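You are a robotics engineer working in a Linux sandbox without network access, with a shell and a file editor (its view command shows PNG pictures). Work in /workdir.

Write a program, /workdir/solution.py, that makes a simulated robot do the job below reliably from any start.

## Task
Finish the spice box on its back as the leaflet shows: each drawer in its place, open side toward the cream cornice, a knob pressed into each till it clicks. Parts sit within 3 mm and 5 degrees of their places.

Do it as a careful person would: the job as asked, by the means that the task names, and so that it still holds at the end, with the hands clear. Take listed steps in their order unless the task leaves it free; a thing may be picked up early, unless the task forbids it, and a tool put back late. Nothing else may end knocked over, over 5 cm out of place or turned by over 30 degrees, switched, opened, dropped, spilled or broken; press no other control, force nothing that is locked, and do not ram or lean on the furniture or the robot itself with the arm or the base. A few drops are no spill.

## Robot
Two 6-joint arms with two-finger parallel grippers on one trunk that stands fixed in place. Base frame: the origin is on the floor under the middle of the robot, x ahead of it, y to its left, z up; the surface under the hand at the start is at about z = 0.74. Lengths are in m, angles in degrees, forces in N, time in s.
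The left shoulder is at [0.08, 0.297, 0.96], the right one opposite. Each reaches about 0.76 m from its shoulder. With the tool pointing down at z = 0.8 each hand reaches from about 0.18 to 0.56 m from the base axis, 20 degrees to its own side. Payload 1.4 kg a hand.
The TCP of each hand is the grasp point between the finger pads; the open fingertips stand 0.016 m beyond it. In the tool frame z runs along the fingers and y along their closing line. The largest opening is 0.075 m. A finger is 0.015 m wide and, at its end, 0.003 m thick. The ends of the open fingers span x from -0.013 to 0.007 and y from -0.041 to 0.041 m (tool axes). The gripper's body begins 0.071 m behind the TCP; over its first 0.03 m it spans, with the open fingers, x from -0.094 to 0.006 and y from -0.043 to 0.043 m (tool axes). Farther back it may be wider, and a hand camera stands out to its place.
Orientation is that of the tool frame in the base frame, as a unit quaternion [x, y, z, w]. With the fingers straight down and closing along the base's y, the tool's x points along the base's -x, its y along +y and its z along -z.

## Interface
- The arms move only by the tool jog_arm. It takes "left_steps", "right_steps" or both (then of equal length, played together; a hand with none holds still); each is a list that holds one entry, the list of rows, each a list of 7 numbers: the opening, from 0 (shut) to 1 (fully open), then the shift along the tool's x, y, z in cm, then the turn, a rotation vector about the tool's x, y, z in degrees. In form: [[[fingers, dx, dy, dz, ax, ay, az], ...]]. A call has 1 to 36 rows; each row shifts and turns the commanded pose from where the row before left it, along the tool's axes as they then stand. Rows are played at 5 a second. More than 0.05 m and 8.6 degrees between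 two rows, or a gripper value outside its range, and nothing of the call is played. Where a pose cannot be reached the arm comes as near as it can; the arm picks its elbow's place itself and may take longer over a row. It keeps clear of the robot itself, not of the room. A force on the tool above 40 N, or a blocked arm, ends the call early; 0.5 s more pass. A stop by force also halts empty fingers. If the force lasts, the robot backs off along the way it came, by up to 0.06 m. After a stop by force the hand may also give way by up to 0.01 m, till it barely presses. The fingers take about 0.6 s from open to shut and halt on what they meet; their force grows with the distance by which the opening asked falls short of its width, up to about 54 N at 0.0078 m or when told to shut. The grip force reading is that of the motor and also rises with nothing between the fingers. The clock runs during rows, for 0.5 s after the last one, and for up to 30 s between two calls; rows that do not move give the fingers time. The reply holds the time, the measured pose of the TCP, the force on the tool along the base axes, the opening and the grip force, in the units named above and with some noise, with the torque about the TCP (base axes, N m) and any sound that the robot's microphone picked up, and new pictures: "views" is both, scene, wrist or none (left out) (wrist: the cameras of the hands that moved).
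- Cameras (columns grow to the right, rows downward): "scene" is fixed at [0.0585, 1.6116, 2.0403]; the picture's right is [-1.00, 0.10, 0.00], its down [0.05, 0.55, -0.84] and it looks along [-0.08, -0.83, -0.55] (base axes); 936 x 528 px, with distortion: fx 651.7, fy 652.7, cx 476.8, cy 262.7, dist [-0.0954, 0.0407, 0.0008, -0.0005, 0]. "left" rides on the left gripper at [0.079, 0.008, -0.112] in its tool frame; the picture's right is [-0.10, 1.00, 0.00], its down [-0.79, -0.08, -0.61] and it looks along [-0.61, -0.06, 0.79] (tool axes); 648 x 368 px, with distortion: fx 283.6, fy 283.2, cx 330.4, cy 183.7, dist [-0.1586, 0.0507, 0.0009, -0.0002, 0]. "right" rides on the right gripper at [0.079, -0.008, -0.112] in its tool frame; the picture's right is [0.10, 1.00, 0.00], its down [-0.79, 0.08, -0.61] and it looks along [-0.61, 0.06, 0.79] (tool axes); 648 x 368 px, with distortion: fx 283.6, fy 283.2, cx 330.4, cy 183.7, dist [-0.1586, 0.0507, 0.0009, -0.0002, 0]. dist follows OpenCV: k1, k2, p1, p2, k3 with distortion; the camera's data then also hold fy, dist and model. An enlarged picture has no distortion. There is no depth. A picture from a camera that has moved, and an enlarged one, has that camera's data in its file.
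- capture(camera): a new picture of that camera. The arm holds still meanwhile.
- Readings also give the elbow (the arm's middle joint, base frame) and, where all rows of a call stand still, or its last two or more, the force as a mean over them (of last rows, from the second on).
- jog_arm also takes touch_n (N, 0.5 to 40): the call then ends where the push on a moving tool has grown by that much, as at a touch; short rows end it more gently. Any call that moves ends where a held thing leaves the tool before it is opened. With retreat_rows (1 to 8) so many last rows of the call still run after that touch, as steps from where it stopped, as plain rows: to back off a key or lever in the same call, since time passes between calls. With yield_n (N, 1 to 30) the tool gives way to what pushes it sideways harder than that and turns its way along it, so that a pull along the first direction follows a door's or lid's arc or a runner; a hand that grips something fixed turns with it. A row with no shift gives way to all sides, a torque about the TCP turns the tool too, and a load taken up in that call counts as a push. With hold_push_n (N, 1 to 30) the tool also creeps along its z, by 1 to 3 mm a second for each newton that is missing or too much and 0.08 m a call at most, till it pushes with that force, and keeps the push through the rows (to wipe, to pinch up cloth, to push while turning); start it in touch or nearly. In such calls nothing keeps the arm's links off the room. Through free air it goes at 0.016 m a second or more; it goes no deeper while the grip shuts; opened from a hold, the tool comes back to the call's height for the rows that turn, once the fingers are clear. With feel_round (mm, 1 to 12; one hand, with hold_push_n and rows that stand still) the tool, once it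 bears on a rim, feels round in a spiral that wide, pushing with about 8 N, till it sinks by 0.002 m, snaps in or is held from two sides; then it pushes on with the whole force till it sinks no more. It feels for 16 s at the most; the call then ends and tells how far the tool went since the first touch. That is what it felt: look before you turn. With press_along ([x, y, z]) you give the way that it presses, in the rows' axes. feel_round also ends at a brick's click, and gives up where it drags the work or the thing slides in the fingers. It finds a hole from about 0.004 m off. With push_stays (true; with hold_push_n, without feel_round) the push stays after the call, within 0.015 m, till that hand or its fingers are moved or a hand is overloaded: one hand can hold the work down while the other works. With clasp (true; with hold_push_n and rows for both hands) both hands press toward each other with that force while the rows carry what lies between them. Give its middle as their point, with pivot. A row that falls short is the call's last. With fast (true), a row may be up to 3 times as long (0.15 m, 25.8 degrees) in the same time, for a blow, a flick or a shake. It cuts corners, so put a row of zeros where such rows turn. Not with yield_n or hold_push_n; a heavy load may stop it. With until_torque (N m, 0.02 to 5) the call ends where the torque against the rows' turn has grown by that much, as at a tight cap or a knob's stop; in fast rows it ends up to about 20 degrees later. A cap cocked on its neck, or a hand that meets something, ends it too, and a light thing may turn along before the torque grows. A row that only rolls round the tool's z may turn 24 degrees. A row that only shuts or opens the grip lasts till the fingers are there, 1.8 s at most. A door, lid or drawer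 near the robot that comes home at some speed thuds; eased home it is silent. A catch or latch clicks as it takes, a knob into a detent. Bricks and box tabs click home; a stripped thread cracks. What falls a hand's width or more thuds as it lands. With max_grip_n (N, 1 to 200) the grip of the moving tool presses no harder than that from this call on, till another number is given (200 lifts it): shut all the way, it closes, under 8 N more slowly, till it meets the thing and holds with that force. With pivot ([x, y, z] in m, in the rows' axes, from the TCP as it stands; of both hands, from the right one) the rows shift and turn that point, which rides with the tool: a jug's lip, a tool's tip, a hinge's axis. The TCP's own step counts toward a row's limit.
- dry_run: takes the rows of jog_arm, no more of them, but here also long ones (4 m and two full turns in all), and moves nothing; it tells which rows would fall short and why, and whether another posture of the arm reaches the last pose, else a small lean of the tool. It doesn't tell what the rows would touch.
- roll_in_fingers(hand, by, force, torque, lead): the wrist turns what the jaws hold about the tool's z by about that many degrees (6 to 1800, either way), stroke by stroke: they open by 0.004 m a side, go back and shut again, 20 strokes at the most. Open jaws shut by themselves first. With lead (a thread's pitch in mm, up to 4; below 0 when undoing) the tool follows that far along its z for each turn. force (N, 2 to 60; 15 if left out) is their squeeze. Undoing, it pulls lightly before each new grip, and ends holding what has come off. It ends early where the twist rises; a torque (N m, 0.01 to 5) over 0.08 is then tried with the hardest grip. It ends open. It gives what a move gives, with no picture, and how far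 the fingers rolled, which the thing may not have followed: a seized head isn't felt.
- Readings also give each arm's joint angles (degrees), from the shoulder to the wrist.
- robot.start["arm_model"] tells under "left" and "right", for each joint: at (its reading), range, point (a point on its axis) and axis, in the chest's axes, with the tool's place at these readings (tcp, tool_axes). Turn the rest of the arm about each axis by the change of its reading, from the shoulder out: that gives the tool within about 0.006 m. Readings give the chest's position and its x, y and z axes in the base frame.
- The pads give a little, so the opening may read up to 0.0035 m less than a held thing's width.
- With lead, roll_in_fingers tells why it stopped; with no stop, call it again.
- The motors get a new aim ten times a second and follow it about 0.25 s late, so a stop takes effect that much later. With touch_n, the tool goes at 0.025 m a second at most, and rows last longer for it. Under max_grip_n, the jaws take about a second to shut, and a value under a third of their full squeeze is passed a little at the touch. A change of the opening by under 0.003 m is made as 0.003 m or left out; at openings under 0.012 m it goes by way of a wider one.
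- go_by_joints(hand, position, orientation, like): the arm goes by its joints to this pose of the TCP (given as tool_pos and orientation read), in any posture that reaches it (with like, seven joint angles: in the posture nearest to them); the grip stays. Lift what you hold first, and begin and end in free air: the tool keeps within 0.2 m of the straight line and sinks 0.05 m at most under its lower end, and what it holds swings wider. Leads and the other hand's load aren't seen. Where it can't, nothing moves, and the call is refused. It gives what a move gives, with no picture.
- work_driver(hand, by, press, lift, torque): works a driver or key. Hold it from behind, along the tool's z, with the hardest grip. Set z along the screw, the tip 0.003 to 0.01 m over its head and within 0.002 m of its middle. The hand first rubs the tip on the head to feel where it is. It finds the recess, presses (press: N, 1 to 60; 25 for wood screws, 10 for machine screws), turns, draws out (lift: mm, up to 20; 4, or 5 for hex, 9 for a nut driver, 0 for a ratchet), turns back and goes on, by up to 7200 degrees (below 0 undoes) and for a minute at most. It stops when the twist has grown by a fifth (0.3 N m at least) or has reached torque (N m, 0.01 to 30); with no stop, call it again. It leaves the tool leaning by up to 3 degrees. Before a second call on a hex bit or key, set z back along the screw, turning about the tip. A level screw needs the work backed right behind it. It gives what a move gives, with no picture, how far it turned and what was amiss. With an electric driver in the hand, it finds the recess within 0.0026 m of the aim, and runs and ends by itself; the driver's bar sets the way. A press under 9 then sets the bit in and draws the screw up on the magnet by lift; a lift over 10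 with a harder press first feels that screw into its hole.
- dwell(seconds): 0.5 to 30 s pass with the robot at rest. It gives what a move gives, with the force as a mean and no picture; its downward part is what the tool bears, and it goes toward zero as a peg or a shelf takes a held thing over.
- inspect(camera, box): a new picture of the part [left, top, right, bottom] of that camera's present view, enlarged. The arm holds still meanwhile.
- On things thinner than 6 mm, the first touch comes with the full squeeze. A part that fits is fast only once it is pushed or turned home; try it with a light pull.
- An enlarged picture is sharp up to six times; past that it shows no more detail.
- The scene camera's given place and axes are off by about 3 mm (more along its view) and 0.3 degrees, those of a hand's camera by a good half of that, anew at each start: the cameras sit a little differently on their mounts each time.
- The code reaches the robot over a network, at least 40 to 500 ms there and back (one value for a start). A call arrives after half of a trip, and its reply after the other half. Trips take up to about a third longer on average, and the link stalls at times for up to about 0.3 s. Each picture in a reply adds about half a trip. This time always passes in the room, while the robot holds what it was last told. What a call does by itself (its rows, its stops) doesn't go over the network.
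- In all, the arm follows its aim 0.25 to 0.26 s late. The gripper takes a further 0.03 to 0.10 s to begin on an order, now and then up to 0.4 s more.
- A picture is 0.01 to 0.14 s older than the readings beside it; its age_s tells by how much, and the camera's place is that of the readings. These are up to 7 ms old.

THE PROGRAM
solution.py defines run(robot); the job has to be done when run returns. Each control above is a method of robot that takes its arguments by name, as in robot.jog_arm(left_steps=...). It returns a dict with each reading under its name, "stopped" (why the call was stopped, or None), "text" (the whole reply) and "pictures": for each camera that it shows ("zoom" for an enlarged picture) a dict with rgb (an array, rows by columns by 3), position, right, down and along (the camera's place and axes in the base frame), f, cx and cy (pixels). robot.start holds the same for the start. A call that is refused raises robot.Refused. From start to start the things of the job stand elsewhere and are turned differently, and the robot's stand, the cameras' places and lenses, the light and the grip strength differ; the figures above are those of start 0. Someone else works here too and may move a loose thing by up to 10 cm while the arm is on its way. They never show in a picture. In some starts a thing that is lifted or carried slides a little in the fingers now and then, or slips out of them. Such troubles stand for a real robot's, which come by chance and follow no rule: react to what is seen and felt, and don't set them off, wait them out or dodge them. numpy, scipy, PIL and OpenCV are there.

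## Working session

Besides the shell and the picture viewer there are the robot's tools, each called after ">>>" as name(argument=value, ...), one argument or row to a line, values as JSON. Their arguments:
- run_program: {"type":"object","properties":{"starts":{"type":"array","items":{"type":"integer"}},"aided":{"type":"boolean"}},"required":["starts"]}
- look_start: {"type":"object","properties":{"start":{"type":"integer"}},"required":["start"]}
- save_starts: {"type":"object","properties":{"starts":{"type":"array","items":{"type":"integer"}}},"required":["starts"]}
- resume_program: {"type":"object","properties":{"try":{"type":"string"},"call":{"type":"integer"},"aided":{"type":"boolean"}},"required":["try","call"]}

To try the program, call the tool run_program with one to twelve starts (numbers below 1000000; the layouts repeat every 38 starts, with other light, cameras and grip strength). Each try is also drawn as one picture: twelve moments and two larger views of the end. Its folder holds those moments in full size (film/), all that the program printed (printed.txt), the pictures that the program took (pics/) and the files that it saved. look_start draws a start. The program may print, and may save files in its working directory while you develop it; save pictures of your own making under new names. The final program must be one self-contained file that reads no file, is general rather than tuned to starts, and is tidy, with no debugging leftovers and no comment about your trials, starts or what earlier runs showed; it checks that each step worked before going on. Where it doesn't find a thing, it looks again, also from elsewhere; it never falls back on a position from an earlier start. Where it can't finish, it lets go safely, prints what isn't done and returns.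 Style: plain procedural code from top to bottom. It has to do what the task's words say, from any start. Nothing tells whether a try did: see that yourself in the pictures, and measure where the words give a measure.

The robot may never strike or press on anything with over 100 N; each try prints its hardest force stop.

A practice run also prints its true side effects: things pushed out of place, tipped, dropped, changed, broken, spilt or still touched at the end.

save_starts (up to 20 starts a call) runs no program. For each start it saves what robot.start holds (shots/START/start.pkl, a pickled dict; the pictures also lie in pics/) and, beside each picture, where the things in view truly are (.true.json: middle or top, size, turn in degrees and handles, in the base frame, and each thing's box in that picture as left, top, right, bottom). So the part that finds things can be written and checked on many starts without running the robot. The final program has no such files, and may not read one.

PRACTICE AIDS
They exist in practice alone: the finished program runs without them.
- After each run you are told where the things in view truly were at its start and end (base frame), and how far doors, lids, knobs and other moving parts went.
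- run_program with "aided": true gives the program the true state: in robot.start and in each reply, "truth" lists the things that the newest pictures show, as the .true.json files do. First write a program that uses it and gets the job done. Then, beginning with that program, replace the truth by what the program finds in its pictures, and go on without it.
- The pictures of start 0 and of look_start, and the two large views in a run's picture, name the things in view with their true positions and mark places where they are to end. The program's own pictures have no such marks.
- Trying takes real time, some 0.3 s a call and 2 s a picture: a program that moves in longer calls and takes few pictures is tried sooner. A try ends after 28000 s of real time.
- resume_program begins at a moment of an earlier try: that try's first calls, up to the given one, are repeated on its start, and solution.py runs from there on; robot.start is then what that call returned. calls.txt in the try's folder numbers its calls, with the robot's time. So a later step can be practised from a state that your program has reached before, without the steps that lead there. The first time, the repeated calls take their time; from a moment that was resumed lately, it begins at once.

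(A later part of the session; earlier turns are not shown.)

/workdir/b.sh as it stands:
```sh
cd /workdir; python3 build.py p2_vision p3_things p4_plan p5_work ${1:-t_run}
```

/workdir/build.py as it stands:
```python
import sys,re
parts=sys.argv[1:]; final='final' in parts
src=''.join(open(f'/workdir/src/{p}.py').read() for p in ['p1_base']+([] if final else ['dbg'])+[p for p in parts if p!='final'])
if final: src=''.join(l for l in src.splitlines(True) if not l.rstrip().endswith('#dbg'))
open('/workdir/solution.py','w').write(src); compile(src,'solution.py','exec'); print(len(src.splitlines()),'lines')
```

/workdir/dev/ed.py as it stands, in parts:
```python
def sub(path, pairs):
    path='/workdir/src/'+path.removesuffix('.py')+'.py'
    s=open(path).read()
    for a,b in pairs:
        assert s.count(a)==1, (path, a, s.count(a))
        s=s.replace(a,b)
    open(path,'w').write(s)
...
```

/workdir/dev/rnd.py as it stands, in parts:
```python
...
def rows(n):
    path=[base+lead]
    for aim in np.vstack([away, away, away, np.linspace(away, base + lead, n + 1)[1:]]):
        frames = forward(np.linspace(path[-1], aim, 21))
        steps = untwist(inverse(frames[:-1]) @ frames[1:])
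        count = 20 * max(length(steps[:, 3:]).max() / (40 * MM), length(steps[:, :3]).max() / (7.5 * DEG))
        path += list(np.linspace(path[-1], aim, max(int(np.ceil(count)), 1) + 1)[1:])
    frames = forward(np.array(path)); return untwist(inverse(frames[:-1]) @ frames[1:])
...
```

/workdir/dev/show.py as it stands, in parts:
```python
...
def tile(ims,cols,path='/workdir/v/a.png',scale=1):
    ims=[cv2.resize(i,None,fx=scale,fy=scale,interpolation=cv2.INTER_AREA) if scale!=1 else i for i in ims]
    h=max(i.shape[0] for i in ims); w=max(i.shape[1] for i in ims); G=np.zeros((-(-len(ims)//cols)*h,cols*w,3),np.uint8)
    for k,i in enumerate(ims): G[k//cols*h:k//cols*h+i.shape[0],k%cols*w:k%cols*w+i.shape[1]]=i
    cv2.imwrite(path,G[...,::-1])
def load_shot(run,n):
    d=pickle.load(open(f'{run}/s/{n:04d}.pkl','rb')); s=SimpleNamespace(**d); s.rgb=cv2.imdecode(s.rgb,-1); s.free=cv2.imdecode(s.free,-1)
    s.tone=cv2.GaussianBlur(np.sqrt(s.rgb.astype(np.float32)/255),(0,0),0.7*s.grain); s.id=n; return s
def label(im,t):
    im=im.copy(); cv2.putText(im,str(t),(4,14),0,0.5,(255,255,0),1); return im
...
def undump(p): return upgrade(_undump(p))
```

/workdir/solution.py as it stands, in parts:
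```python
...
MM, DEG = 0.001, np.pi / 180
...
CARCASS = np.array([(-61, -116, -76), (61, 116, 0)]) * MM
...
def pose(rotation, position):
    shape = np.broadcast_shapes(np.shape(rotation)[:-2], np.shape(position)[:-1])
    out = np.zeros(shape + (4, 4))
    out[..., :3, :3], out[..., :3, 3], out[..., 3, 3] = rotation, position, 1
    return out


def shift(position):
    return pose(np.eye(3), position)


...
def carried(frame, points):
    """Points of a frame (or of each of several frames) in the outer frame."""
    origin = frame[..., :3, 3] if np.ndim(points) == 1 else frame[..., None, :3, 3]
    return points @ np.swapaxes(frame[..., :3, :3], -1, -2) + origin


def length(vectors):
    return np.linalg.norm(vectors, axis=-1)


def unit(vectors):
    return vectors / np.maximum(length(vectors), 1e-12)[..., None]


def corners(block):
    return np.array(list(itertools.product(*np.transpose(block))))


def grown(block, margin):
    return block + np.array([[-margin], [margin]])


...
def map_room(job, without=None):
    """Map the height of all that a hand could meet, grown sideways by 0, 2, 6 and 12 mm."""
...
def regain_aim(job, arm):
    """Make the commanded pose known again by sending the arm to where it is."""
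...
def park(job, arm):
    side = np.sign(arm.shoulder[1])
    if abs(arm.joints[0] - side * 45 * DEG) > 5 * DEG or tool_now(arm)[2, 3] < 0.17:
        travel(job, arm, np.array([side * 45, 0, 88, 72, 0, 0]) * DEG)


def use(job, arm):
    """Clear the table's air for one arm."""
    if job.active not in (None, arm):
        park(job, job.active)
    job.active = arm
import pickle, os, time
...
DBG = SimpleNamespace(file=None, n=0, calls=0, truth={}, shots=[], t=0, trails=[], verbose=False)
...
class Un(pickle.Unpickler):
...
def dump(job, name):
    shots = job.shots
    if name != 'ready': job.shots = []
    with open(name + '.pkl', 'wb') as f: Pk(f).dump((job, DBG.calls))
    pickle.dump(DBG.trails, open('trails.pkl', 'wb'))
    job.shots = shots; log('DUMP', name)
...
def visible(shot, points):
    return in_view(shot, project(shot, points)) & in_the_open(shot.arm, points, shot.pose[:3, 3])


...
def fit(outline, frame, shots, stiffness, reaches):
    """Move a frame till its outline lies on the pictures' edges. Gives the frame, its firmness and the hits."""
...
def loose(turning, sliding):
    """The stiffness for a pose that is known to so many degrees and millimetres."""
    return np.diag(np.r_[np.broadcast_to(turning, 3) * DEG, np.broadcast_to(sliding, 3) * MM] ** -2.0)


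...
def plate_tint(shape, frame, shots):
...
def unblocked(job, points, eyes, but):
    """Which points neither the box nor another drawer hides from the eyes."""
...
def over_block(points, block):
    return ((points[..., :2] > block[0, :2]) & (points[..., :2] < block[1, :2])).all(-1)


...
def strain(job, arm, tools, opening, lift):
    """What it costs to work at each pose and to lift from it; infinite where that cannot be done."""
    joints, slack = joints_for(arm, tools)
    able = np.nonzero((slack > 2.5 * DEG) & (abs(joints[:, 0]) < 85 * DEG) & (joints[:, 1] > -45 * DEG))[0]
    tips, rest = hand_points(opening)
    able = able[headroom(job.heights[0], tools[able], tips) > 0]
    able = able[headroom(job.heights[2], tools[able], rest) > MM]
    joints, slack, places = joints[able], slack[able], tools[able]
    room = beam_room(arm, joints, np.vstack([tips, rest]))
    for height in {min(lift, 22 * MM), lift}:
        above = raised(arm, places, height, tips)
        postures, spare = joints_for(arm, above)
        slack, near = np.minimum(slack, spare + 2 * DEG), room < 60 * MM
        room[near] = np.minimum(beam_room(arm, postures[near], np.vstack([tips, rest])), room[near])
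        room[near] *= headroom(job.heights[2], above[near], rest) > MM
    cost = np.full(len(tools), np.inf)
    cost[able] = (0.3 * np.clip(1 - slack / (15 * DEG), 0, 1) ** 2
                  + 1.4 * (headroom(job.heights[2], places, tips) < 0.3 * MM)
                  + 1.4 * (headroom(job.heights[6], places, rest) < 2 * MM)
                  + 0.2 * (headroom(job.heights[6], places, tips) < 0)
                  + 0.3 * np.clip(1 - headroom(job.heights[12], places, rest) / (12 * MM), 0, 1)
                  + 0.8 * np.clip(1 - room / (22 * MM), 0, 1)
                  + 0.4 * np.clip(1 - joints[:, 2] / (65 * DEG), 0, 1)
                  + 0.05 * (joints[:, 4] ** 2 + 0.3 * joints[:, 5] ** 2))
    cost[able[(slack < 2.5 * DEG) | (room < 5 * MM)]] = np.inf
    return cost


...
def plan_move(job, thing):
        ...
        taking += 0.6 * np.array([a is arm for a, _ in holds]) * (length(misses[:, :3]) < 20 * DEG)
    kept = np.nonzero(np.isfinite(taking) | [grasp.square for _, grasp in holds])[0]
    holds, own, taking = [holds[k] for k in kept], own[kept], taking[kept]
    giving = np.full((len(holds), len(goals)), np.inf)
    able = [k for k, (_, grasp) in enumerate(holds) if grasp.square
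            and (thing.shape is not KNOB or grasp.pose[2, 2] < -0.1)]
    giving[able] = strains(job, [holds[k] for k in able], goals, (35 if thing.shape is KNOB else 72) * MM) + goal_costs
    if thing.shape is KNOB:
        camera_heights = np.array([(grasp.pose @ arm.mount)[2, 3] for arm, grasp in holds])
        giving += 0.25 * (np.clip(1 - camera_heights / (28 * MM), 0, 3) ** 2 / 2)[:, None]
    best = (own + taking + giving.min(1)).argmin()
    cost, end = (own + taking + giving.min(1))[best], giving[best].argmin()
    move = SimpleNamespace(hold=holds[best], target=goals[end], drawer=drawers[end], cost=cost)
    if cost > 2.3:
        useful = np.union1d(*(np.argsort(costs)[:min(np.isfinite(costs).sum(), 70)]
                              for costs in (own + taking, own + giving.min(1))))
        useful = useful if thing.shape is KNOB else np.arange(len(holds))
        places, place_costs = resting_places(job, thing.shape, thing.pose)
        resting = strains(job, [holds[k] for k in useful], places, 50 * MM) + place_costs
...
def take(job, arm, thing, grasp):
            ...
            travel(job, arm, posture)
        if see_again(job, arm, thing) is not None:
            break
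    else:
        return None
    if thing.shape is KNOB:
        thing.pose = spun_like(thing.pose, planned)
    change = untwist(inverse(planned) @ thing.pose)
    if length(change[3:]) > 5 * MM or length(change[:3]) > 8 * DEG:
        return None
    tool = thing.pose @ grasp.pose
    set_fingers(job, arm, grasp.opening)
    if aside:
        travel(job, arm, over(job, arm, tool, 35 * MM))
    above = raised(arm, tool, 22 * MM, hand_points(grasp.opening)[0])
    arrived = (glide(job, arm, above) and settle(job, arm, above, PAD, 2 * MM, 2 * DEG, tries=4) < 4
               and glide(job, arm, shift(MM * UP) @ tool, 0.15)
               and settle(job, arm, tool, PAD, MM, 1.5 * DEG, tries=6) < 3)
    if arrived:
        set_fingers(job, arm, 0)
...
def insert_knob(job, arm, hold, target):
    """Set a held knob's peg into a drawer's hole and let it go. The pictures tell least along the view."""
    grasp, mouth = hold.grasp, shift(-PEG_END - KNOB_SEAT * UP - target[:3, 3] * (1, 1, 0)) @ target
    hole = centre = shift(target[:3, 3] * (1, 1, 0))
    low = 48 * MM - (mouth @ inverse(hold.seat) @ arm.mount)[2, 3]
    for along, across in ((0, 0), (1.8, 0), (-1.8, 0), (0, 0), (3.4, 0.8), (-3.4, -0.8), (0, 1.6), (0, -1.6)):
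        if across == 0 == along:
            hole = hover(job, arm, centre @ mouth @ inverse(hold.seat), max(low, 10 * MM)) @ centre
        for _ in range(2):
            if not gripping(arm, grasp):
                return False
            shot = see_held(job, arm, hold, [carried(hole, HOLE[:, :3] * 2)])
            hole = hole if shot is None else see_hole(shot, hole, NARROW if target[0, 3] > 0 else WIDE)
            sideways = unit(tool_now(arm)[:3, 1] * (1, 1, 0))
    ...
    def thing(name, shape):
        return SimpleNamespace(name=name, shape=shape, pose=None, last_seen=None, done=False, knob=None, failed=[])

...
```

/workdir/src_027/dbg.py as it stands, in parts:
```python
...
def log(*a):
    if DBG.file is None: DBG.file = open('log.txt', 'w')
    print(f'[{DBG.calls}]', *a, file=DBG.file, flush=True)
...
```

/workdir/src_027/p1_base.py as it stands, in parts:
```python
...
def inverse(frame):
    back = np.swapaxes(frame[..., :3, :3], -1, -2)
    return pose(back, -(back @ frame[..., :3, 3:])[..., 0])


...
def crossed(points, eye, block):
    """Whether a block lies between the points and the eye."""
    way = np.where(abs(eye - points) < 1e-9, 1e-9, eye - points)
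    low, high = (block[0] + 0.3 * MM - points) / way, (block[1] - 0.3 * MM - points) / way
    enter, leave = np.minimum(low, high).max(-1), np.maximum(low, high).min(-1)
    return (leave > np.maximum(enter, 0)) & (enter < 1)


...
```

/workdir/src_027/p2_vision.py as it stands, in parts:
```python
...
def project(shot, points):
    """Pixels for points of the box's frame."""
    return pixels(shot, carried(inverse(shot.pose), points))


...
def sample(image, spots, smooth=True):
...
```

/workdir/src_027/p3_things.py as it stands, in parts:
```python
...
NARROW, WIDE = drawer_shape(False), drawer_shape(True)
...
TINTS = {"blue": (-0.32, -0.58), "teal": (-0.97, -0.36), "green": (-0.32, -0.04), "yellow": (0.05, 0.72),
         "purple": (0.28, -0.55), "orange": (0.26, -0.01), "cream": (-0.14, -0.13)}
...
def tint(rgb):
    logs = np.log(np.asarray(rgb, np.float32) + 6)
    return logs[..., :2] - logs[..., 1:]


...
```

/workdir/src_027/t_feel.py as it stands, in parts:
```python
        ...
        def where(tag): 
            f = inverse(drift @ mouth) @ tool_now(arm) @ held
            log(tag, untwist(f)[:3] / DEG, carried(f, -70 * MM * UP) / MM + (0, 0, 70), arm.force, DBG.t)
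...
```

```bash
cd /workdir/dev; cat sd1.py; echo ------; cat sd2.py; echo ------; cat sd3.py; echo -----; cat fuzz.py; echo ----; cat show.py | head -60; cat ed.py
```

```text
from show import *
import solution as S
D=pickle.load(open('/tmp/sd0.pkl','rb'))+pickle.load(open('/tmp/sd1.pkl','rb'))
def sides(d):
    s=load_shot(d['run'],d['id']); s.pose=d['cam']; s.arm=SimpleNamespace(body=d['body'],board_tint=d['tint']); shape=WIDE if d['wide'] else NARROW
    for k,side in enumerate(shape.sides):
        F=d['pose']@side; half=shape.plate[1,1]
        y,z=np.meshgrid(np.linspace(-half,half,46),np.linspace(-12*MM,-70*MM,58)); g=carried(F,np.dstack([np.full_like(y,22.9*MM),y,z]))
        eye=carried(inverse(F),s.pose[:3,3]); facing=unit(eye-(23*MM,0,-40*MM))[0]
        if facing<0.15: continue
        pts=g[1::4,1::4].reshape(-1,3); vis=visible(s,pts); blocked=np.zeros(len(pts),bool)
        for P,w in d['others']:
            b=inverse(P); blocked|=crossed(carried(b,pts),carried(b,s.pose[:3,3]),grown((WIDE if w else NARROW).block,2*MM))
        yield SimpleNamespace(s=s,F=F,k=k,shape=shape,eye=eye,facing=facing,vis=vis.mean(),blocked=blocked.mean(),patch=sample(s.rgb,project(s,g)),d=d,scale=s.focus[0]*MM/length(eye-(23*MM,0,-40*MM))/s.grain)
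if __name__=='__main__':
    A=[]
    for d in D:
        for o in sides(d):
            o.zoom=o.s.zoom; del o.s,o.shape; A.append(o)
    pickle.dump(A,open('/tmp/sides.pkl','wb'))
    G=[o for o in A if o.vis==1 and o.blocked==0 and o.facing>0.25]
    print(len(A),len(G),sum(o.k==0 for o in G))
    rng=np.random.default_rng(0)
    op=[o for o in G if o.k==0]; cl=[o for o in G if o.k]
    ims=[o.patch for o in rng.permutation(np.array(op,object))[:90]]+[o.patch for o in rng.permutation(np.array(cl,object))[:60]]
    tile([cv2.copyMakeBorder(cv2.resize(i,None,fx=1.7,fy=1.7),2,2,2,2,0) for i in ims],15)
------
from show import *
A=pickle.load(open('/tmp/sides.pkl','rb'))
def feats(o):
    half=(32 if o.d['wide'] else 23); L=np.log(o.patch.astype(np.float32).mean(-1)+6)
    L=cv2.GaussianBlur(L,(0,0),0.7)
    y,z=np.meshgrid(np.linspace(-half,half,46),np.linspace(-12,-70,58)); e=o.eye/MM
    inner=(abs(y)<half-5)&(z<-14.5)&(z>-65)
    cols=inner.any(0); rows=inner.any(1); C=L[rows][:,cols]; Y=y[rows][:,cols]; Z=z[rows][:,cols]
    C0=C-C.mean(0); R=C0-C0.mean(1)[:,None]
    rough=np.log(abs(R).mean()+1e-3)
    # which inner face is seen
    dy,dz,dx=Y-e[1],Z-e[2],23-e[0]
    tw=(np.sign(dy)*(half-3)-Y)/np.where(abs(dy)<1e-6,1e-6,dy); tf=np.where(dz<0,(-67-Z)/np.minimum(dz,-1e-6),1e9); tb=-43/dx+0*Y
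    foot=(tf<tw)&(tf<tb)
    f=foot.astype(float); f0=f-f.mean(0)
    step=(f0*C0).sum()/((f0**2).sum()+5)
    # local edge
    g=cv2.GaussianBlur(f,(0,0),1.5); gz=np.diff(g,axis=0); cz=np.diff(C,axis=0); cz0=cz-np.median(cz)
    edge=(gz*cz0).sum()/((gz**2).sum()+0.3)
    corr=(f0*C0).sum()/np.sqrt((f0**2).sum()*(C0**2).sum()+1e-9)
    grad=np.median(C[-15:].mean(0)-C[:15].mean(0))
    rim=[np.median(L[6:45][:,abs(y[0]-s*(half-1.5))<1.0].mean(1)-L[6:45][:,abs(y[0]-s*(half-6))<1.6].mean(1)) for s in (1,-1)]
    return dict(rough=rough,step=step,edge=edge,corr=corr,grad=grad,rim=np.mean(rim),rimmax=max(rim),rimmin=min(rim),sup=np.sqrt((f0**2).mean()))
if __name__=='__main__':
    G=[o for o in A if o.vis==1 and o.blocked==0 and o.facing>0.25]
    F=[feats(o) for o in G]; lab=np.array([o.k==0 for o in G])
    for k in F[0]:
        v=np.array([f[k] for f in F]); print(k,'open',np.percentile(v[lab],[0,2,10,50,90]).round(3),'closed',np.percentile(v[~lab],[10,50,90,98,100]).round(3))
    import matplotlib
------
from sd2 import *
from scipy.optimize import minimize
G=[o for o in A if o.vis==1 and o.blocked==0 and o.facing>0.25]
F=[feats(o) for o in G]; lab=np.array([o.k==0 for o in G])
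def lr(keys):
    X=np.array([[f[k] for k in keys]+[1] for f in F]); s=2*lab-1
    w=minimize(lambda w:np.logaddexp(0,-s*(X@w)).sum()+0.02*(w[:-1]**2).sum(),np.zeros(X.shape[1])).x
    v=X@w; print(keys,w,'loss',np.logaddexp(0,-s*v).sum().round(1),'open',np.sort(v[lab])[:8],'closed',np.sort(v[~lab])[-8:]); return v
for k in (['rough'],['step'],['rim'],['step','rim'],['grad','rim'],['grad','rimmax'],['step','rimmax'],['rough','step','rim'],['rough','grad','rim'],['rough','step','rimmax']): v=lr(k)
v=lr(['rough','grad','rimmax'])
i=np.argsort(np.where(lab,v,99))[:12]; j=np.argsort(np.where(lab,99,-v))[:12]
tile([label(cv2.resize(G[k].patch,None,fx=2.4,fy=2.4),f'{v[k]:.1f} {G[k].facing:.2f}') for k in np.r_[i,j]],12)
for k in np.r_[i,j]: print(G[k].d['run'][8:],G[k].d['id'],G[k].d['name'][:6],G[k].k,f"f{G[k].facing:.2f} z{G[k].zoom:.1f} sc{G[k].scale:.2f} sh{G[k].d['share']:.2f}",{a:round(float(b),2) for a,b in F[k].items() if a in('rough','step','grad','rimmax')})
-----
import sys,os,pickle,glob,traceback,time
sys.path.insert(0,'/workdir')
import numpy as np, cv2
from scipy.spatial.transform import Rotation
import solution as S
from show import undump,load_shot
from types import SimpleNamespace as NS
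seed=int(sys.argv[1]); run='../runs/'+sys.argv[2]; P=float(sys.argv[3]); rng=np.random.default_rng(seed); MM,DEG=S.MM,S.DEG
os.makedirs('/tmp/fz',exist_ok=True)
S.DBG.file=open(f'/tmp/fz/log{seed}.txt','w'); S.keep=lambda *a:None; S.dump=lambda *a:None; S.TIME_LIMIT=1e9
seen=set(); mon=sys.monitoring; mon.use_tool_id(3,'c')
def line(code,n):
    if code.co_filename.endswith('solution.py'): seen.add(n)
    return mon.DISABLE
mon.register_callback(3,mon.events.LINE,line); mon.set_events(3,mon.events.LINE)
job=undump(run+'/ready.pkl'); pics=[s.rgb for s in job.shots]; job.shots=[]
class Refused(Exception): pass
class Robot:
    Refused=Refused
    def __init__(s):
        s.q={a.name:a.joints.copy() for a in job.arms}; s.cmd={a.name:S.forward(a.aim) for a in job.arms}; s.w={a.name:0.075 for a in job.arms}; s.t=0; s.width=None; s.held={a.name:None for a in job.arms}
    def reply(s,stopped=None,text=''):
        r=dict(time=s.t,stopped=stopped,text=text,pictures={})
        for a in job.arms:
            T=S.forward(s.q[a.name]); side=1 if a.name=='right' else -1; d=s.q[a.name]/DEG*(side,1,1,1,-side,side)+(0,0,0,0,90,0)
            r.update({a.name+'_tool_pos':(T[:3,3]+a.shoulder).tolist(),a.name+'_orientation':Rotation.from_matrix(T[:3,:3]).as_quat().tolist(),a.name+'_joint angles':[d[0],d[1],0,*d[2:]],a.name+'_gripper_width':s.w[a.name],a.name+'_ft_force':[0,0,0]})
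        return r
    def jog_arm(s,**k):
        (key,(rows,)),=k.items(); n=key[:-6]; a=[a for a in job.arms if a.name==n][0]
        assert 1<=len(rows)<=36
        R=np.array(rows); assert np.isfinite(R).all()
        if (np.linalg.norm(R[:,1:4],axis=1)>5).any() or (np.linalg.norm(R[:,4:],axis=1)>8.6).any(): print('REFUSED'); raise Refused()
        if rng.random()<P/60: raise Refused()
        stuck=rng.random()<P/6; stop=None
        for r in R:
            s.cmd[n]=s.cmd[n]@S.twist(np.r_[r[4:]*DEG,r[1:4]*0.01]); aim=S.backward(s.cmd[n])[0]; s.t+=0.2
            lo,hi=S.trail(a,s.q[n],-1),S.trail(a,s.q[n],1); e=aim-s.q[n]
            if not stuck: s.q[n]=s.q[n]+np.where(e>hi,e-hi,np.where(e<lo,e-lo,0.008*e))
        g=R[-1,0]*0.075; text=''
        if g==0 and s.w[n]>0.02 and s.held[n] is None and s.width is not None:
            s.held[n]=s.width-0.001 if rng.random()>P/2 else None; s.width=None
        if s.held[n] is not None and g>s.held[n]: s.held[n]=None
        if s.held[n] is not None and rng.random()<P/25: s.held[n]=None; stop='the held thing left the tool'
        s.w[n]=s.held[n] or g
        if g==0 and s.held[n] is None and rng.random()<0.2: text='heard: snap'
        if rng.random()<P/60: stop='force'
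        return s.reply(stop,text)
    def go_by_joints(s,hand,position,orientation):
        a=[a for a in job.arms if a.name==hand][0]
        if rng.random()<P/3: raise Refused()
        s.cmd[hand]=S.pose(Rotation.from_quat(orientation).as_matrix(),np.array(position)-a.shoulder); return s.reply()
    def pic(s,n,box=None):
        a=[a for a in job.arms if a.name==n][0]; T=S.forward(s.q[n])@a.mount; L=a.lens
        p=dict(rgb=pics[rng.integers(len(pics))],position=T[:3,3]+a.shoulder+a.lens_bias,right=T[:3,0],down=T[:3,1],along=T[:3,2],f=L.focus[0],cx=L.centre[0],cy=L.centre[1])
        if box is None: p.update(fy=L.focus[1],dist=L.dist)
        else:
            assert 0<=box[0]<box[2]<=648 and 0<=box[1]<box[3]<=368,box
            z=648/(box[2]-box[0]); p.update(f=p['f']*z,cx=(p['cx']-box[0])*z,cy=(p['cy']-box[1])*z)
        return p
    def capture(s,camera): return dict(pictures={camera:s.pic(camera)})
    def inspect(s,camera,box): return dict(pictures={'zoom':s.pic(camera,box)})
rb=Robot(); job.robot=S.Counted.__new__(S.Counted); job.robot.r=rb; job.robot.Refused=Refused
fit0,take0,photo0=S.fit,S.take,S.photograph; state=NS(bad=False,moved=False)
def photograph(*a,**k):
    state.bad=rng.random()<P; state.moved=rng.random()<P/3; return photo0(*a,**k)
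def fit(outline,frame,shots,stiffness,reaches):
    m=fit0(outline,frame,shots,stiffness,reaches[:1])
    if m.hits==0 and not m.firmness.any(): return m
    m.pose=frame@S.twist(rng.normal(size=6)*np.r_[[0.03*DEG]*3,[0.1*MM]*3])
    if state.moved and outline is S.BOX: m.pose=m.pose@S.shift((0.003,0.002,0))
    m.share=0.2 if state.bad else rng.uniform(0.62,0.95); m.hits=int(m.share*(330 if outline in(S.BOX,S.BOX_AND_BOARD) else 110)); return m
def take(job,arm,thing,grasp):
    rb.width=grasp.width; r=take0(job,arm,thing,grasp); rb.width=None; return r
S.fit,S.take,S.photograph=fit,take,photograph
slid0=S.slid; S.slid=lambda sh,f,*a,**k:(slid0(sh,f,*a,**k),f)[1]
bs0=S.best_slide; S.best_slide=lambda *a:(bs0(*a)[0]*0,0)
fb0=S.find_box
def find_box(shot,outline,cameras):
    keep=shot.pose; r=fb0(shot,outline,cameras[::4]); shot.pose=S.shift((0.008*(rng.random()<0.5),0,0))@keep; return r
S.find_box=find_box
js0=S.judge_sides
def judge(job,d,shots):
    p,v=d.pose,d.votes.copy(); js0(job,d,shots); d.pose=p; d.votes=v; d.votes[0]+=0.7; d.votes[1:]-=0.4
S.judge_sides=judge
fc0=S.front_in_cell
def fc(*a):
    fc0(*a); return None if state.bad else 0.01 if rng.random()<P else 0.0
S.front_in_cell=fc
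fd0,fk0=S.find_drawers,S.find_knobs
def spot(shape):
    if shape is S.KNOB:
        pl=S.resting_places(job,shape,np.eye(4))[0]; p=pl[rng.integers(len(pl))]
        u=rng.random()
        if u<0.12: p=S.shift(p[:3,3])@S.turn('x',np.pi)
        elif u<0.25 and any(d.done for d in job.drawers): p=S.lying_knob(job,(0.0,0.03,0),1.0)
        return p
    f=[np.eye(4),S.turn('y',np.pi/2),S.turn('x',np.pi/2),S.turn('x',np.pi)][rng.integers(4)]
    pl=S.resting_places(job,shape,f)[0]; p=pl[-1-rng.integers(600)]
    return S.shift((p[0,3],p[1,3],-0.006))@S.UPSIDE_DOWN if rng.random()<0.2 else p
def fd(job,shots):
    lost=[d for d in job.drawers if d.pose is None]
    if rng.random()<0.1: fd0(job,shots)
    for d in lost:
        d.pose=spot(d.shape) if rng.random()>P else None; d.votes=np.zeros(len(d.shape.sides))
def fk(job,shots):
    lost=[d for d in job.knobs if d.pose is None]
    if rng.random()<0.2: fk0(job,shots)
    job.hunches=[spot(S.KNOB) for _ in range(2)]
    for d in lost: d.pose=spot(S.KNOB) if rng.random()>2*P else None
S.find_drawers,S.find_knobs=fd,fk
vp0=S.viewpoints; S.viewpoints=lambda *a,**k:vp0(*a,**k)[:0 if rng.random()<P/3 else None]
pm0=S.plan_move; rg=S.rough_grasps; S.rough_grasps=lambda j,f,c:rg(j,f,3000)
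skip=NS(n=0)
def pm(job,thing):
    if rng.random()<P/3: skip.n=2
    skip.n-=1
    return None if skip.n>=0 else pm0(job,thing)
S.plan_move=pm
S.get_ready=lambda robot:job; S.Counted=lambda r:r
for t in job.drawers+job.knobs:
    if t.pose is None: t.votes=np.zeros(4)
try: S.run(rb)
except Exception: traceback.print_exc()
pickle.dump(seen,open(f'/tmp/fz/cov{seed}.pkl','wb')); print('seed',seed,'done',S.DBG.calls)
----
import sys; sys.path.insert(0,'/workdir')
from solution import *
def tile(ims,cols,path='/workdir/v/a.png',scale=1):
    ims=[cv2.resize(i,None,fx=scale,fy=scale,interpolation=cv2.INTER_AREA) if scale!=1 else i for i in ims]
    h=max(i.shape[0] for i in ims); w=max(i.shape[1] for i in ims); G=np.zeros((-(-len(ims)//cols)*h,cols*w,3),np.uint8)
    for k,i in enumerate(ims): G[k//cols*h:k//cols*h+i.shape[0],k%cols*w:k%cols*w+i.shape[1]]=i
    cv2.imwrite(path,G[...,::-1])
def load_shot(run,n):
    d=pickle.load(open(f'{run}/s/{n:04d}.pkl','rb')); s=SimpleNamespace(**d); s.rgb=cv2.imdecode(s.rgb,-1); s.free=cv2.imdecode(s.free,-1)
    s.tone=cv2.GaussianBlur(np.sqrt(s.rgb.astype(np.float32)/255),(0,0),0.7*s.grain); s.id=n; return s
def label(im,t):
    im=im.copy(); cv2.putText(im,str(t),(4,14),0,0.5,(255,255,0),1); return im
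def dots(im,uv,c=(0,255,255)):
    for u in uv: cv2.circle(im,tuple(np.round(u).astype(int).tolist()),1,c,-1)
    return im
import glob,json
def truth(start):
    th={}
    for f in glob.glob(f'/workdir/shots/{start%38}/pics/*.true.json'):
        for t in json.load(open(f))['things']: th[(t['name'],tuple(t['centre']))]=t
    b=np.array([t for t in th.values() if t['name']=='spice box'][0]['centre'])-[0.013,0,-0.034]
    return [dict(t,centre=np.array(t['centre'])-b) for t in th.values()],b
def fresh(job):
    job.drawers=[SimpleNamespace(name=n,shape=NARROW if x>0 else WIDE,pose=None,done=False) for n,(x,y) in CELLS.items()]
    job.knobs=[SimpleNamespace(name='knob',shape=KNOB,pose=None,done=False) for _ in range(7)]
    job.leaflet=shift((0.16,0,TABLE))
    for a in job.arms: a.board_tint=board_tint([s for s in job.shots if s.arm is a])
def compare(job,st):
    th,b=truth(st)
    for d in job.drawers:
        t=[t for t in th if d.name in t['name']][0]
        if d.pose is None: print(d.name,'LOST'); continue
        e=(middle(d)-t['centre'])/MM; dy=(np.arctan2(d.pose[1,0],d.pose[0,0])/DEG-t['yaw']-90+180)%360-180
        print(f" {d.name}:{length(e):.1f} {dy:.0f}",d.votes,'' if side_known(d) else '?',f"t{t['tilt']}" if t['tilt'] else '',end='')
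    print()
    for k in job.knobs:
        if k.pose is None: print(' LOST',end=''); continue
        c=carried(k.pose,np.array([0,0,-.009])); t=min([t for t in th if 'knob' in t['name']],key=lambda t:length(t['centre']-c))
        print((c-t['centre'])/MM,f"{(np.arctan2(k.pose[1,2],k.pose[0,2])/DEG-t['yaw'])%360:.0f} {np.arccos(k.pose[2,2])/DEG:.0f};",end='')
    print()
def upgrade(job):
    if isinstance(job.leaflet,list): job.leaflet=shift((0.2,0,TABLE)); job.drawers=[]; job.knobs=[]; job.surveyed=True
    if not hasattr(job,'board'): job.board=np.eye(4); job.ready=True
    for a in job.arms: a.time=0
    if not hasattr(job.arms[0],"body"): find_trunk(job)
    return job
_undump=undump
def undump(p): return upgrade(_undump(p))
def sub(path, pairs):
    path='/workdir/src/'+path.removesuffix('.py')+'.py'
    s=open(path).read()
    for a,b in pairs:
        assert s.count(a)==1, (path, a, s.count(a))
        s=s.replace(a,b)
    open(path,'w').write(s)
def func(path, name, text):
    """replace a top-level function"""
    import re
    path='/workdir/src/'+path.removesuffix('.py')+'.py'
    s=open(path).read()
    a=s.index('\ndef '+name+'(')+1
    m=re.search(r'\n\n\n(?=\S)', s[a:])
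    b=a+m.start() if m else len(s.rstrip())
    s=s[:a]+text.strip('\n')+s[b:] if text.strip() else s[:a]+s[b+3:]
    open(path,'w').write(s)
```

```bash
cd /workdir/dev; cat sd0.py; ls -la /tmp/*.pkl; cat ../src/b.sh ../src/build.py; cat lint.py
```

```text
# data set of drawer sides: (run, shot, name, pose fitted in the shot, true heading)
from show import *
import solution as S
S.DBG.file=open('/dev/null','w')
out=[]
runs=sorted(glob.glob('../runs/02[567]_start*'))[int(sys.argv[1])::2]
for run in runs:
    try: job=undump(run+'/ready.pkl')
    except Exception as e: print(run,e); continue
    ready={s.id:s for s in job.shots}; box=None; n=0
    for f in sorted(glob.glob(run+'/s/*.pkl')):
        k=int(f[-8:-4]); d=pickle.load(open(f,'rb')); T=d['truth']
        if not T: continue
        for t in T:
            if t['name']=='spice box': box=np.array(t['centre'])-[0.013,0,-0.034]
        if box is None or k<12 or d['opening']<0.07: continue
        ds=[t for t in T if 'drawer' in t['name'] and t['tilt']==0 and abs(t['centre'][2]-0.784)<0.0015]
        if not ds: continue
        if k in ready: s=ready[k]
        else: s=load_shot(run,k); s.arm=[a for a in job.arms if a.name==s.hand][0]
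        poses={t['name']:shift(np.array(t['centre'])-box+35*MM*UP)@turn('z',(t['yaw']+90)*DEG) for t in ds}
        for t in ds:
            shape=WIDE if t['size'][0]>0.05 else NARROW; P=poses[t['name']]
            if visible(s,carried(P,shape.solids[0])).sum()<6: continue
            m=fit_near(shape,P,s)
            dv=untwist(inverse(P)@m.pose)
            if length(dv[3:])>8*MM or length(dv[:3])>5*DEG: continue
            others=[(poses[o['name']],o['size'][0]>0.05) for o in ds if o is not t]
            out.append(dict(run=run,id=k,name=t['name'],wide=shape is WIDE,pose=m.pose,truth=P,share=m.share,hits=m.hits,others=others,cam=s.pose,survey=k in ready,body=s.arm.body,tint=s.arm.board_tint)); n+=1
    print(run,n,flush=True)
pickle.dump(out,open(f'/tmp/sd{sys.argv[1]}.pkl','wb'))
-rw-r--r-- 1 agent agent 302975751 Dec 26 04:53 /tmp/holes.pkl
-rw-r--r-- 1 agent agent    730085 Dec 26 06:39 /tmp/sd0.pkl
-rw-r--r-- 1 agent agent    701987 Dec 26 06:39 /tmp/sd1.pkl
-rw-r--r-- 1 agent agent  15116585 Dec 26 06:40 /tmp/sides.pkl
import ast,sys,builtins,symtable
src=open(sys.argv[1] if len(sys.argv)>1 else '/workdir/solution.py').read()
top=symtable.symtable(src,'s','exec')
glob={s.get_name() for s in top.get_symbols() if s.is_assigned() or s.is_imported() or s.is_namespace()}
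used=set()
def walk(t):
    for s in t.get_symbols():
        if s.is_global() and s.is_referenced():
            used.add(s.get_name())
            if s.get_name() not in glob and not hasattr(builtins,s.get_name()): print('undefined',s.get_name(),'in',t.get_name())
        if t is not top and s.is_local() and not s.is_referenced() and s.get_name() not in('_','.0') and not any(s.get_name() in [x.get_name() for x in c.get_symbols()] for c in t.get_children()): print('unused local',s.get_name(),'in',t.get_name())
        if t is not top and s.is_local() and s.get_name() in glob and t.get_type()=='function': print('shadow',s.get_name(),'in',t.get_name())
    for c in t.get_children(): walk(c)
walk(top)
print('unused globals',glob-used-{s.get_name() for s in top.get_symbols() if s.is_referenced()})
tree=ast.parse(src)
defs={n.name:n for n in tree.body if isinstance(n,ast.FunctionDef)}
for n in ast.walk(tree):
    if isinstance(n,ast.Call) and isinstance(n.func,ast.Name) and n.func.id in defs:
        d=defs[n.func.id].args; 
        if any(isinstance(a,ast.Starred) for a in n.args) or d.vararg: continue
        k=len(n.args)+len(n.keywords)
        if not len(d.args)-len(d.defaults)<=k<=len(d.args): print('args',n.func.id,n.lineno)
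for i,l in enumerate(src.splitlines()):
    if len(l)>120 and not l.endswith('#dbg'): print('long',i+1,len(l))cat: ../src/b.sh: No such file or directory
cat: ../src/build.py: No such file or directory
```

```bash
cd /workdir; cat b.sh build.py; cd dev; cat > e28a.py <<'EOF'
from ed import *
sub('p1_base',[("""    if job.active not in (None, arm):
        park(job, job.active)
    job.active = arm""","""    if job.active is not arm:
        park(job, job.active)
        regain_aim(job, arm)
    job.active = arm""")])
sub('p4_plan',[("""        camera_heights = np.array([(grasp.pose @ arm.mount)[2, 3] for arm, grasp in holds])
        giving += 0.25 * (np.clip(1 - camera_heights / (28 * MM), 0, 3) ** 2 / 2)[:, None]
""","""        eyes = np.array([(grasp.pose @ arm.mount)[:3, 3] for arm, grasp in holds])
        peg_hidden = np.interp(np.arccos(unit(eyes)[:, 2]) / DEG, (15, 17, 44, 46), (2.5, 0.7, 0.7, 0))
        giving += (peg_hidden + np.clip(1 - eyes[:, 2] / (28 * MM), 0, 3) ** 2 / 8)[:, None]
"""),
("""                  + 0.4 * np.clip(1 - joints[:, 2] / (65 * DEG), 0, 1)
""","""                  + np.interp(joints[:, 2] / DEG, (28, 42, 65), (1.6, 0.14, 0))
""")])
sub('p5_work',[("""((0, 0), (1.8, 0), (-1.8, 0), (0, 0), (3.4, 0.8), (-3.4, -0.8), (0, 1.6), (0, -1.6))""","""((0, 0), (-1.8, 0), (1.8, 0), (0, 0), (0, -1.8), (0, 1.8), (-3.4, 0))"""),
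("""    if length(change[3:]) > 5 * MM or length(change[:3]) > 8 * DEG:
        return None
    tool = thing.pose @ grasp.pose
""","""    moved, tool = max(length(change[3:]) / (5 * MM), length(change[:3]) / (8 * DEG)), thing.pose @ grasp.pose
    map_room(job, without=thing)
    before, now = strain(job, arm, np.array([planned @ grasp.pose, tool]), grasp.opening, 40 * MM)
    map_room(job)
    if moved > 2.5 or moved > 1 and now > before + 0.7:
        return None
""")])
EOF
python3 e28a.py; cat > wt0.py <<'EOF'
# how well does a single wide picture tell whether a drawer is still at its place
from show import *
import solution as S
S.DBG.file=open('/dev/null','w')
out=[]; rng=np.random.default_rng(0)
runs=sorted(glob.glob('../runs/02[67]_start*'))[int(sys.argv[1])::2]
for run in runs:
    try: job=undump(run+'/ready.pkl')
    except Exception as e: print(run,e); continue
    ready={s.id:s for s in job.shots}; box=None; n=0
    P0={d.name:d.pose for d in job.drawers}; T0={}
    for f in sorted(glob.glob(run+'/s/*.pkl')):
        k=int(f[-8:-4]); d=pickle.load(open(f,'rb')); T=d['truth']
        if not T: continue
        for t in T:
            if t['name']=='spice box': box=np.array(t['centre'])-[0.013,0,-0.034]
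        if box is None or d['zoom']>1.05: continue
        if k in ready: s=ready[k]
        else: s=load_shot(run,k); s.arm=[a for a in job.arms if a.name==s.hand][0]
        if k not in ready and d['opening']<0.07: held=True
        else: held=False
        tr={t['name'].split()[0]:t for t in T if 'drawer' in t['name']}
        tr={dr.name:[t for t in T if 'drawer' in t['name'] and dr.name in t['name']] for dr in job.drawers}
        for dr in job.drawers:
            dr.pose=P0[dr.name] if P0[dr.name] is not None and tr[dr.name] and length(np.array(tr[dr.name][0]['centre'])-box-carried(P0[dr.name],dr.shape.middle))<6*MM else None
        for dr in job.drawers:
            if dr.pose is None: continue
            for real in (1,0):
                P=dr.pose
                if not real:
                    a=rng.uniform(0,6.3); P=shift(np.array([np.cos(a),np.sin(a),0])*rng.uniform(0.06,0.09))@P
                    c=carried(P,dr.shape.middle)
                    if over_block(c,grown(CARCASS,0.04)) or any(length(c-carried(p,dr.shape.middle))<0.055 for p in P0.values() if p is not None): continue
                pts=carried(P,corners(dr.shape.plate))
                vis=(visible(s,pts)&unblocked(job,pts,s.pose[:3,3],dr))
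                if vis.mean()<0.5: continue
                m=fit(dr.shape.outline,P,[s],loose(1.5,3),(5,3,2,2))
                out.append(dict(run=run,id=k,name=dr.name,real=real,vis=vis.mean(),dist=length(pts.mean(0)-s.pose[:3,3]),share=m.share,hits=m.hits,tint=plate_tint(dr.shape,P,[s]),held=held,survey=k in ready)); n+=1
    print(run,n,flush=True)
pickle.dump(out,open(f'/tmp/wt{sys.argv[1]}.pkl','wb'))
EOF
(python3 wt0.py 0 & python3 wt0.py 1; wait) 2>&1 | tail -20
```

```text
cd /workdir; python3 build.py p2_vision p3_things p4_plan p5_work ${1:-t_run}
import sys,re
parts=sys.argv[1:]; final='final' in parts
src=''.join(open(f'/workdir/src/{p}.py').read() for p in ['p1_base']+([] if final else ['dbg'])+[p for p in parts if p!='final'])
if final: src=''.join(l for l in src.splitlines(True) if not l.rstrip().endswith('#dbg'))
open('/workdir/solution.py','w').write(src); compile(src,'solution.py','exec'); print(len(src.splitlines()),'lines')
../runs/026_start18 157
../runs/026_start0 164
../runs/026_start24 157
../runs/026_start19 162
../runs/026_start3 144
../runs/026_start4 203
../runs/026_start5 178
../runs/026_start7 150
../runs/027_start11 135
../runs/027_start13 137
../runs/027_start16 166
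../runs/027_start2 249
../runs/027_start21 202
../runs/027_start42 180
../runs/027_start6 246
../runs/027_start9 182
```

```bash
cd /workdir/dev; cat > wt1.py <<'EOF'
from show import *
D=pickle.load(open('/tmp/wt0.pkl','rb'))+pickle.load(open('/tmp/wt1.pkl','rb'))
for d in D: d['own']=length(d['tint']-TINTS[d['name']]); d['brd']=length(d['tint'])
for vis in (1,0.75):
  for dist in (0.3,0.4):
    G=[d for d in D if d['vis']>=vis and d['dist']<dist]
    R=[d for d in G if d['real']]; F=[d for d in G if not d['real']]
    print('vis',vis,'dist',dist,len(R),len(F))
    print('  share real',np.percentile([d['share'] for d in R],[0,1,2,5,20,50]),'fake',np.percentile([d['share'] for d in F],[50,80,95,99]))
    print('  own real',np.percentile([d['own'] for d in R],[50,90,98,100]),'fake',np.percentile([d['own'] for d in F],[1,5,20,50]))
    for name,f in dict(s30=lambda d:d['share']<0.3,s35=lambda d:d['share']<0.35,tint=lambda d:d['own']>d['brd'],both=lambda d:d['share']<0.4 and d['own']>0.13,both2=lambda d:d['share']<0.4 and d['own']>min(d['brd'],0.3)).items():
        print('   ',name,'false alarms',sum(map(f,R)),'detected',np.mean([f(d) for d in F]).round(2))
G=[d for d in D if d['vis']>=1 and d['dist']<0.4 and d['real'] and d['share']<0.35]
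for d in G: print(d['run'][8:],d['id'],d['name'],d['held'],d['survey'],f"{d['dist']:.2f} {d['share']:.2f} {d['hits']} {d['own']:.2f} {d['brd']:.2f}")
EOF
python3 wt1.py
```

```text
vis 1 dist 0.3 184 143
  share real [0.   0.32 0.52 0.61 0.69 0.79] fake [0.11 0.19 0.25 0.31]
  own real [0.05 0.11 0.19 0.71] fake [0.05 0.14 0.25 0.53]
    s30 false alarms 2 detected 0.97
    s35 false alarms 2 detected 1.0
    tint false alarms 2 detected 0.86
    both false alarms 2 detected 0.97
    both2 false alarms 2 detected 0.89
vis 1 dist 0.4 363 276
  share real [0.   0.2  0.34 0.43 0.68 0.79] fake [0.13 0.21 0.28 0.36]
  own real [0.05 0.13 0.61 0.77] fake [0.07 0.15 0.26 0.54]
    s30 false alarms 6 detected 0.96
    s35 false alarms 10 detected 0.99
    tint false alarms 12 detected 0.85
    both false alarms 15 detected 0.98
    both2 false alarms 12 detected 0.9
vis 0.75 dist 0.3 309 213
  share real [0.   0.23 0.3  0.53 0.7  0.79] fake [0.12 0.18 0.25 0.31]
  own real [0.05 0.12 0.53 0.71] fake [0.06 0.14 0.25 0.53]
    s30 false alarms 7 detected 0.98
    s35 false alarms 10 detected 1.0
    tint false alarms 7 detected 0.87
    both false alarms 13 detected 0.97
    both2 false alarms 13 detected 0.89
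vis 0.75 dist 0.4 554 411
  share real [0.   0.15 0.25 0.38 0.69 0.79] fake [0.13 0.21 0.28 0.36]
  own real [0.05 0.13 0.64 1.55] fake [0.07 0.14 0.25 0.53]
    s30 false alarms 15 detected 0.96
    s35 false alarms 22 detected 0.98
    tint false alarms 21 detected 0.86
    both false alarms 30 detected 0.97
    both2 false alarms 27 detected 0.9
027_start16 87 yellow True False 0.27 0.00 0 0.68 0.04
027_start16 91 yellow True False 0.27 0.04 3 0.71 0.04
026_start4 40 cream False False 0.40 0.31 39 0.17 0.03
026_start4 42 teal False False 0.36 0.15 23 0.76 0.37
027_start13 235 orange True False 0.30 0.09 10 0.63 0.71
027_start2 89 yellow True False 0.39 0.34 52 0.68 0.05
027_start2 162 yellow True False 0.38 0.34 52 0.33 0.39
027_start2 166 yellow True False 0.39 0.34 52 0.54 0.18
027_start42 44 cream False False 0.40 0.28 35 0.16 0.03
027_start42 46 teal False False 0.36 0.24 37 0.77 0.37
```

```bash
cd /workdir/dev; cat > sd4.py <<'EOF'
from show import *
from scipy.optimize import minimize
import os
def grid_of(shape,frame):
    y,z=np.meshgrid(np.arange(-shape.plate[1,1],shape.plate[1,1]+MM/2,MM),np.arange(-12,-68,-1)*MM)
    return carried(frame,np.dstack([np.full_like(y,22.9*MM),y,z]))
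if not os.path.exists('/tmp/sides2.pkl'):
    D=pickle.load(open('/tmp/sd0.pkl','rb'))+pickle.load(open('/tmp/sd1.pkl','rb')); A=[]
    for d in D:
        s=load_shot(d['run'],d['id']); s.pose=d['cam']; s.arm=SimpleNamespace(body=d['body'],board_tint=d['tint']); shape=WIDE if d['wide'] else NARROW
        m=fit(shape.outline,d['truth'] if not d['survey'] else d['truth'],[s],loose(1.5,3),(5,3,2,2)) if s.zoom<1.05 else fit(shape.outline,d['pose'],[s],loose(1.5,3),(5,3,2,2))
        for k,side in enumerate(shape.sides):
            F=m.pose@side; g=grid_of(shape,F); away=s.pose[:3,3]-g.mean((0,1)); facing=unit(away)@F[:3,0]
            if facing<0.15: continue
            pts=g[1::6,1::4].reshape(-1,3); vis=visible(s,pts); blocked=np.zeros(len(pts),bool)
            for P,w in d['others']:
                b=inverse(P); blocked|=crossed(carried(b,pts),carried(b,s.pose[:3,3]),grown((WIDE if w else NARROW).block,2*MM))
            if vis.all(): A.append(SimpleNamespace(k=k,d=d,facing=facing,blocked=blocked.mean(),share=m.share,dist=length(away),zoom=s.zoom,patch=sample(s.rgb,project(s,g))))
    pickle.dump(A,open('/tmp/sides2.pkl','wb'))
A=pickle.load(open('/tmp/sides2.pkl','rb'))
def feats(o):
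    shade=cv2.GaussianBlur(np.log(o.patch.astype(np.float32).mean(-1)+6),(0,0),0.7)
    inner=shade[3:53,5:-5]-shade[3:53,5:-5].mean(0)
    rough=np.log(abs(inner-inner.mean(1)[:,None]).mean()+1e-3)
    grad=np.median(inner[-15:].mean(0)-inner[:15].mean(0))
    rim=max(np.median(rows[:,1:3].mean(1)-rows[:,5:8].mean(1)) for rows in (shade[6:45],shade[6:45,::-1]))
    t=tint(cv2.blur(o.patch.astype(np.float32),(5,5))[5:-3,3:-3])-o.d['tint']
    med=np.median(t,(0,1))
    return dict(rough=rough,grad=grad,rim=rim,t0=med[0],t1=med[1],mix=np.percentile(length(t-med),97))
for o in A: o.f=feats(o); o.q=min(o.facing/0.45,1)*min(0.2*o.zoom**0.5/o.dist,1)
G=[o for o in A if o.blocked==0 and o.q>0.3 and o.facing>0.25 and o.share>0.35]; lab=np.array([o.k==0 for o in G]); print(len(A),len(G),lab.sum())
for k in G[0].f:
    v=np.array([o.f[k] for o in G]); print(k,'open',np.percentile(v[lab],[0,2,50,98,100]).round(3),'closed',np.percentile(v[~lab],[0,2,50,98,100]).round(3))
keys=['rough','grad','rim']
X=np.array([[o.f[k] for k in keys]+[1] for o in G]); s=2*lab-1
w=minimize(lambda w:np.logaddexp(0,-s*(X@w)).sum()+0.02*(w[:-1]**2).sum(),np.zeros(X.shape[1])).x
for o in A: o.v=np.array([o.f[k] for k in keys]+[1])@w
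v=X@w; print(w,'loss',np.logaddexp(0,-s*v).sum().round(1),'open',np.sort(v[lab])[:10],'closed',np.sort(v[~lab])[-10:],np.median(v[lab]),np.median(v[~lab]))
B=[o for o in A if o.blocked>0.1 and o.q>0.3 and o.facing>0.25 and o.share>0.35]
print('blocked',len(B),'closed & v>2:',sum(o.k>0 and o.v>2 for o in B),'of',sum(o.k>0 for o in B),'open & v<-2',sum(o.k==0 and o.v<-2 for o in B))
print(np.sort([o.f['mix'] for o in B if (o.k>0 and o.v>2) or (o.k==0 and o.v<-2)]))
if __name__=='__main__':
    i=np.argsort(np.where(lab,v,99))[:10]; j=np.argsort(np.where(lab,99,-v))[:10]; m=np.argsort([-o.f['mix'] for o in G])[:10]
    tile([label(cv2.resize(G[k].patch,None,fx=2,fy=2),f'{v[k]:.1f} {G[k].f["mix"]:.2f}') for k in np.r_[i,j,m]],10)
    for k in np.r_[i[:6],j[:6]]: print(G[k].d['run'][8:],G[k].d['id'],G[k].d['name'][:6],G[k].k,f"v{v[k]:.1f} f{G[k].facing:.2f} z{G[k].zoom:.1f} q{G[k].q:.2f} sh{G[k].share:.2f}",{a:round(float(b),2) for a,b in G[k].f.items()})
EOF
time python3 sd4.py
```

```text
1325 961 298
rough open [-3.29 -3.15 -2.14 -1.42 -1.33] closed [-5.01 -4.61 -4.06 -3.31 -2.15]
grad open [-0.12  0.07  0.58  1.19  1.5 ] closed [-0.77 -0.42 -0.21 -0.09  0.59]
rim open [0.01 0.25 0.8  1.48 1.93] closed [-0.12 -0.07  0.07  0.27  0.44]
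t0 open [-0.59 -0.    0.04  0.16  0.18] closed [-0.19 -0.04  0.03  0.14  0.2 ]
t1 open [-0.29  0.03  0.09  0.28  0.36] closed [-0.51 -0.01  0.08  0.2   0.27]
mix open [0.06 0.07 0.17 0.43 0.79] closed [0.05 0.06 0.07 0.14 0.58]
[ 3.49  5.58 10.81  7.33] loss 9.6 open [-0.8  -0.05  0.11  0.52  1.18  1.88  1.91  2.45  3.13  3.15] closed [-3.53 -3.4  -3.35 -3.18 -2.95 -2.81 -2.75 -1.66 -0.28  3.41] 12.178502034218461 -7.348307932528186
blocked 90 closed & v>2: 16 of 67 open & v<-2 1
[0.06 0.26 0.26 0.26 0.26 0.27 0.3  0.35 0.35 0.36 0.4  0.46 0.46 0.46 0.52 0.66 0.72]
027_start2 42 orange 0 v-0.8 f0.73 z1.0 q0.31 sh0.64 {'rough': -3.29, 'grad': 0.16, 'rim': 0.23, 't0': 0.04, 't1': 0.08, 'mix': 0.1}
027_start2 338 orange 0 v-0.0 f0.65 z1.0 q0.50 sh0.86 {'rough': -3.09, 'grad': 0.08, 'rim': 0.27, 't0': 0.04, 't1': 0.08, 'mix': 0.1}
025_start3 62 purple 0 v0.1 f0.40 z1.0 q0.64 sh0.69 {'rough': -3.15, 'grad': 0.28, 'rim': 0.2, 't0': 0.0, 't1': 0.04, 'mix': 0.07}
025_start4 58 teal s 0 v0.5 f0.39 z1.0 q0.39 sh0.42 {'rough': -2.92, 'grad': 0.06, 'rim': 0.28, 't0': -0.0, 't1': 0.02, 'mix': 0.16}
026_start3 122 yellow 0 v1.2 f0.98 z2.4 q0.84 sh0.51 {'rough': -1.86, 'grad': 0.05, 'rim': 0.01, 't0': -0.59, 't1': -0.29, 'mix': 0.79}
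026_start4 58 teal s 0 v1.9 f0.39 z1.0 q0.39 sh0.50 {'rough': -2.81, 'grad': 0.1, 'rim': 0.35, 't0': -0.0, 't1': 0.03, 'mix': 0.16}
027_start21 225 yellow 2 v3.4 f0.30 z1.7 q0.66 sh0.69 {'rough': -2.15, 'grad': 0.59, 'rim': 0.03, 't0': 0.17, 't1': -0.51, 'mix': 0.58}
027_start16 183 yellow 2 v-0.3 f0.59 z2.8 q1.00 sh0.73 {'rough': -2.43, 'grad': 0.02, 'rim': 0.07, 't0': 0.03, 't1': 0.06, 'mix': 0.09}
026_start3 195 yellow 2 v-1.7 f0.57 z2.5 q1.00 sh0.77 {'rough': -2.98, 'grad': -0.09, 'rim': 0.18, 't0': 0.01, 't1': 0.06, 'mix': 0.06}
025_start19 23 blue s 2 v-2.7 f0.70 z1.0 q0.40 sh0.67 {'rough': -3.92, 'grad': -0.21, 'rim': 0.44, 't0': 0.06, 't1': 0.09, 'mix': 0.14}
027_start42 117 teal s 3 v-2.8 f0.37 z1.8 q0.83 sh0.68 {'rough': -3.59, 'grad': -0.1, 'rim': 0.27, 't0': 0.03, 't1': 0.07, 'mix': 0.07}
025_start24 23 blue s 2 v-2.9 f0.84 z1.0 q0.39 sh0.87 {'rough': -3.34, 'grad': -0.27, 'rim': 0.27, 't0': 0.15, 't1': 0.2, 'mix': 0.08}
real	0m33.576s
user	0m31.124s
sys	0m1.080s
```

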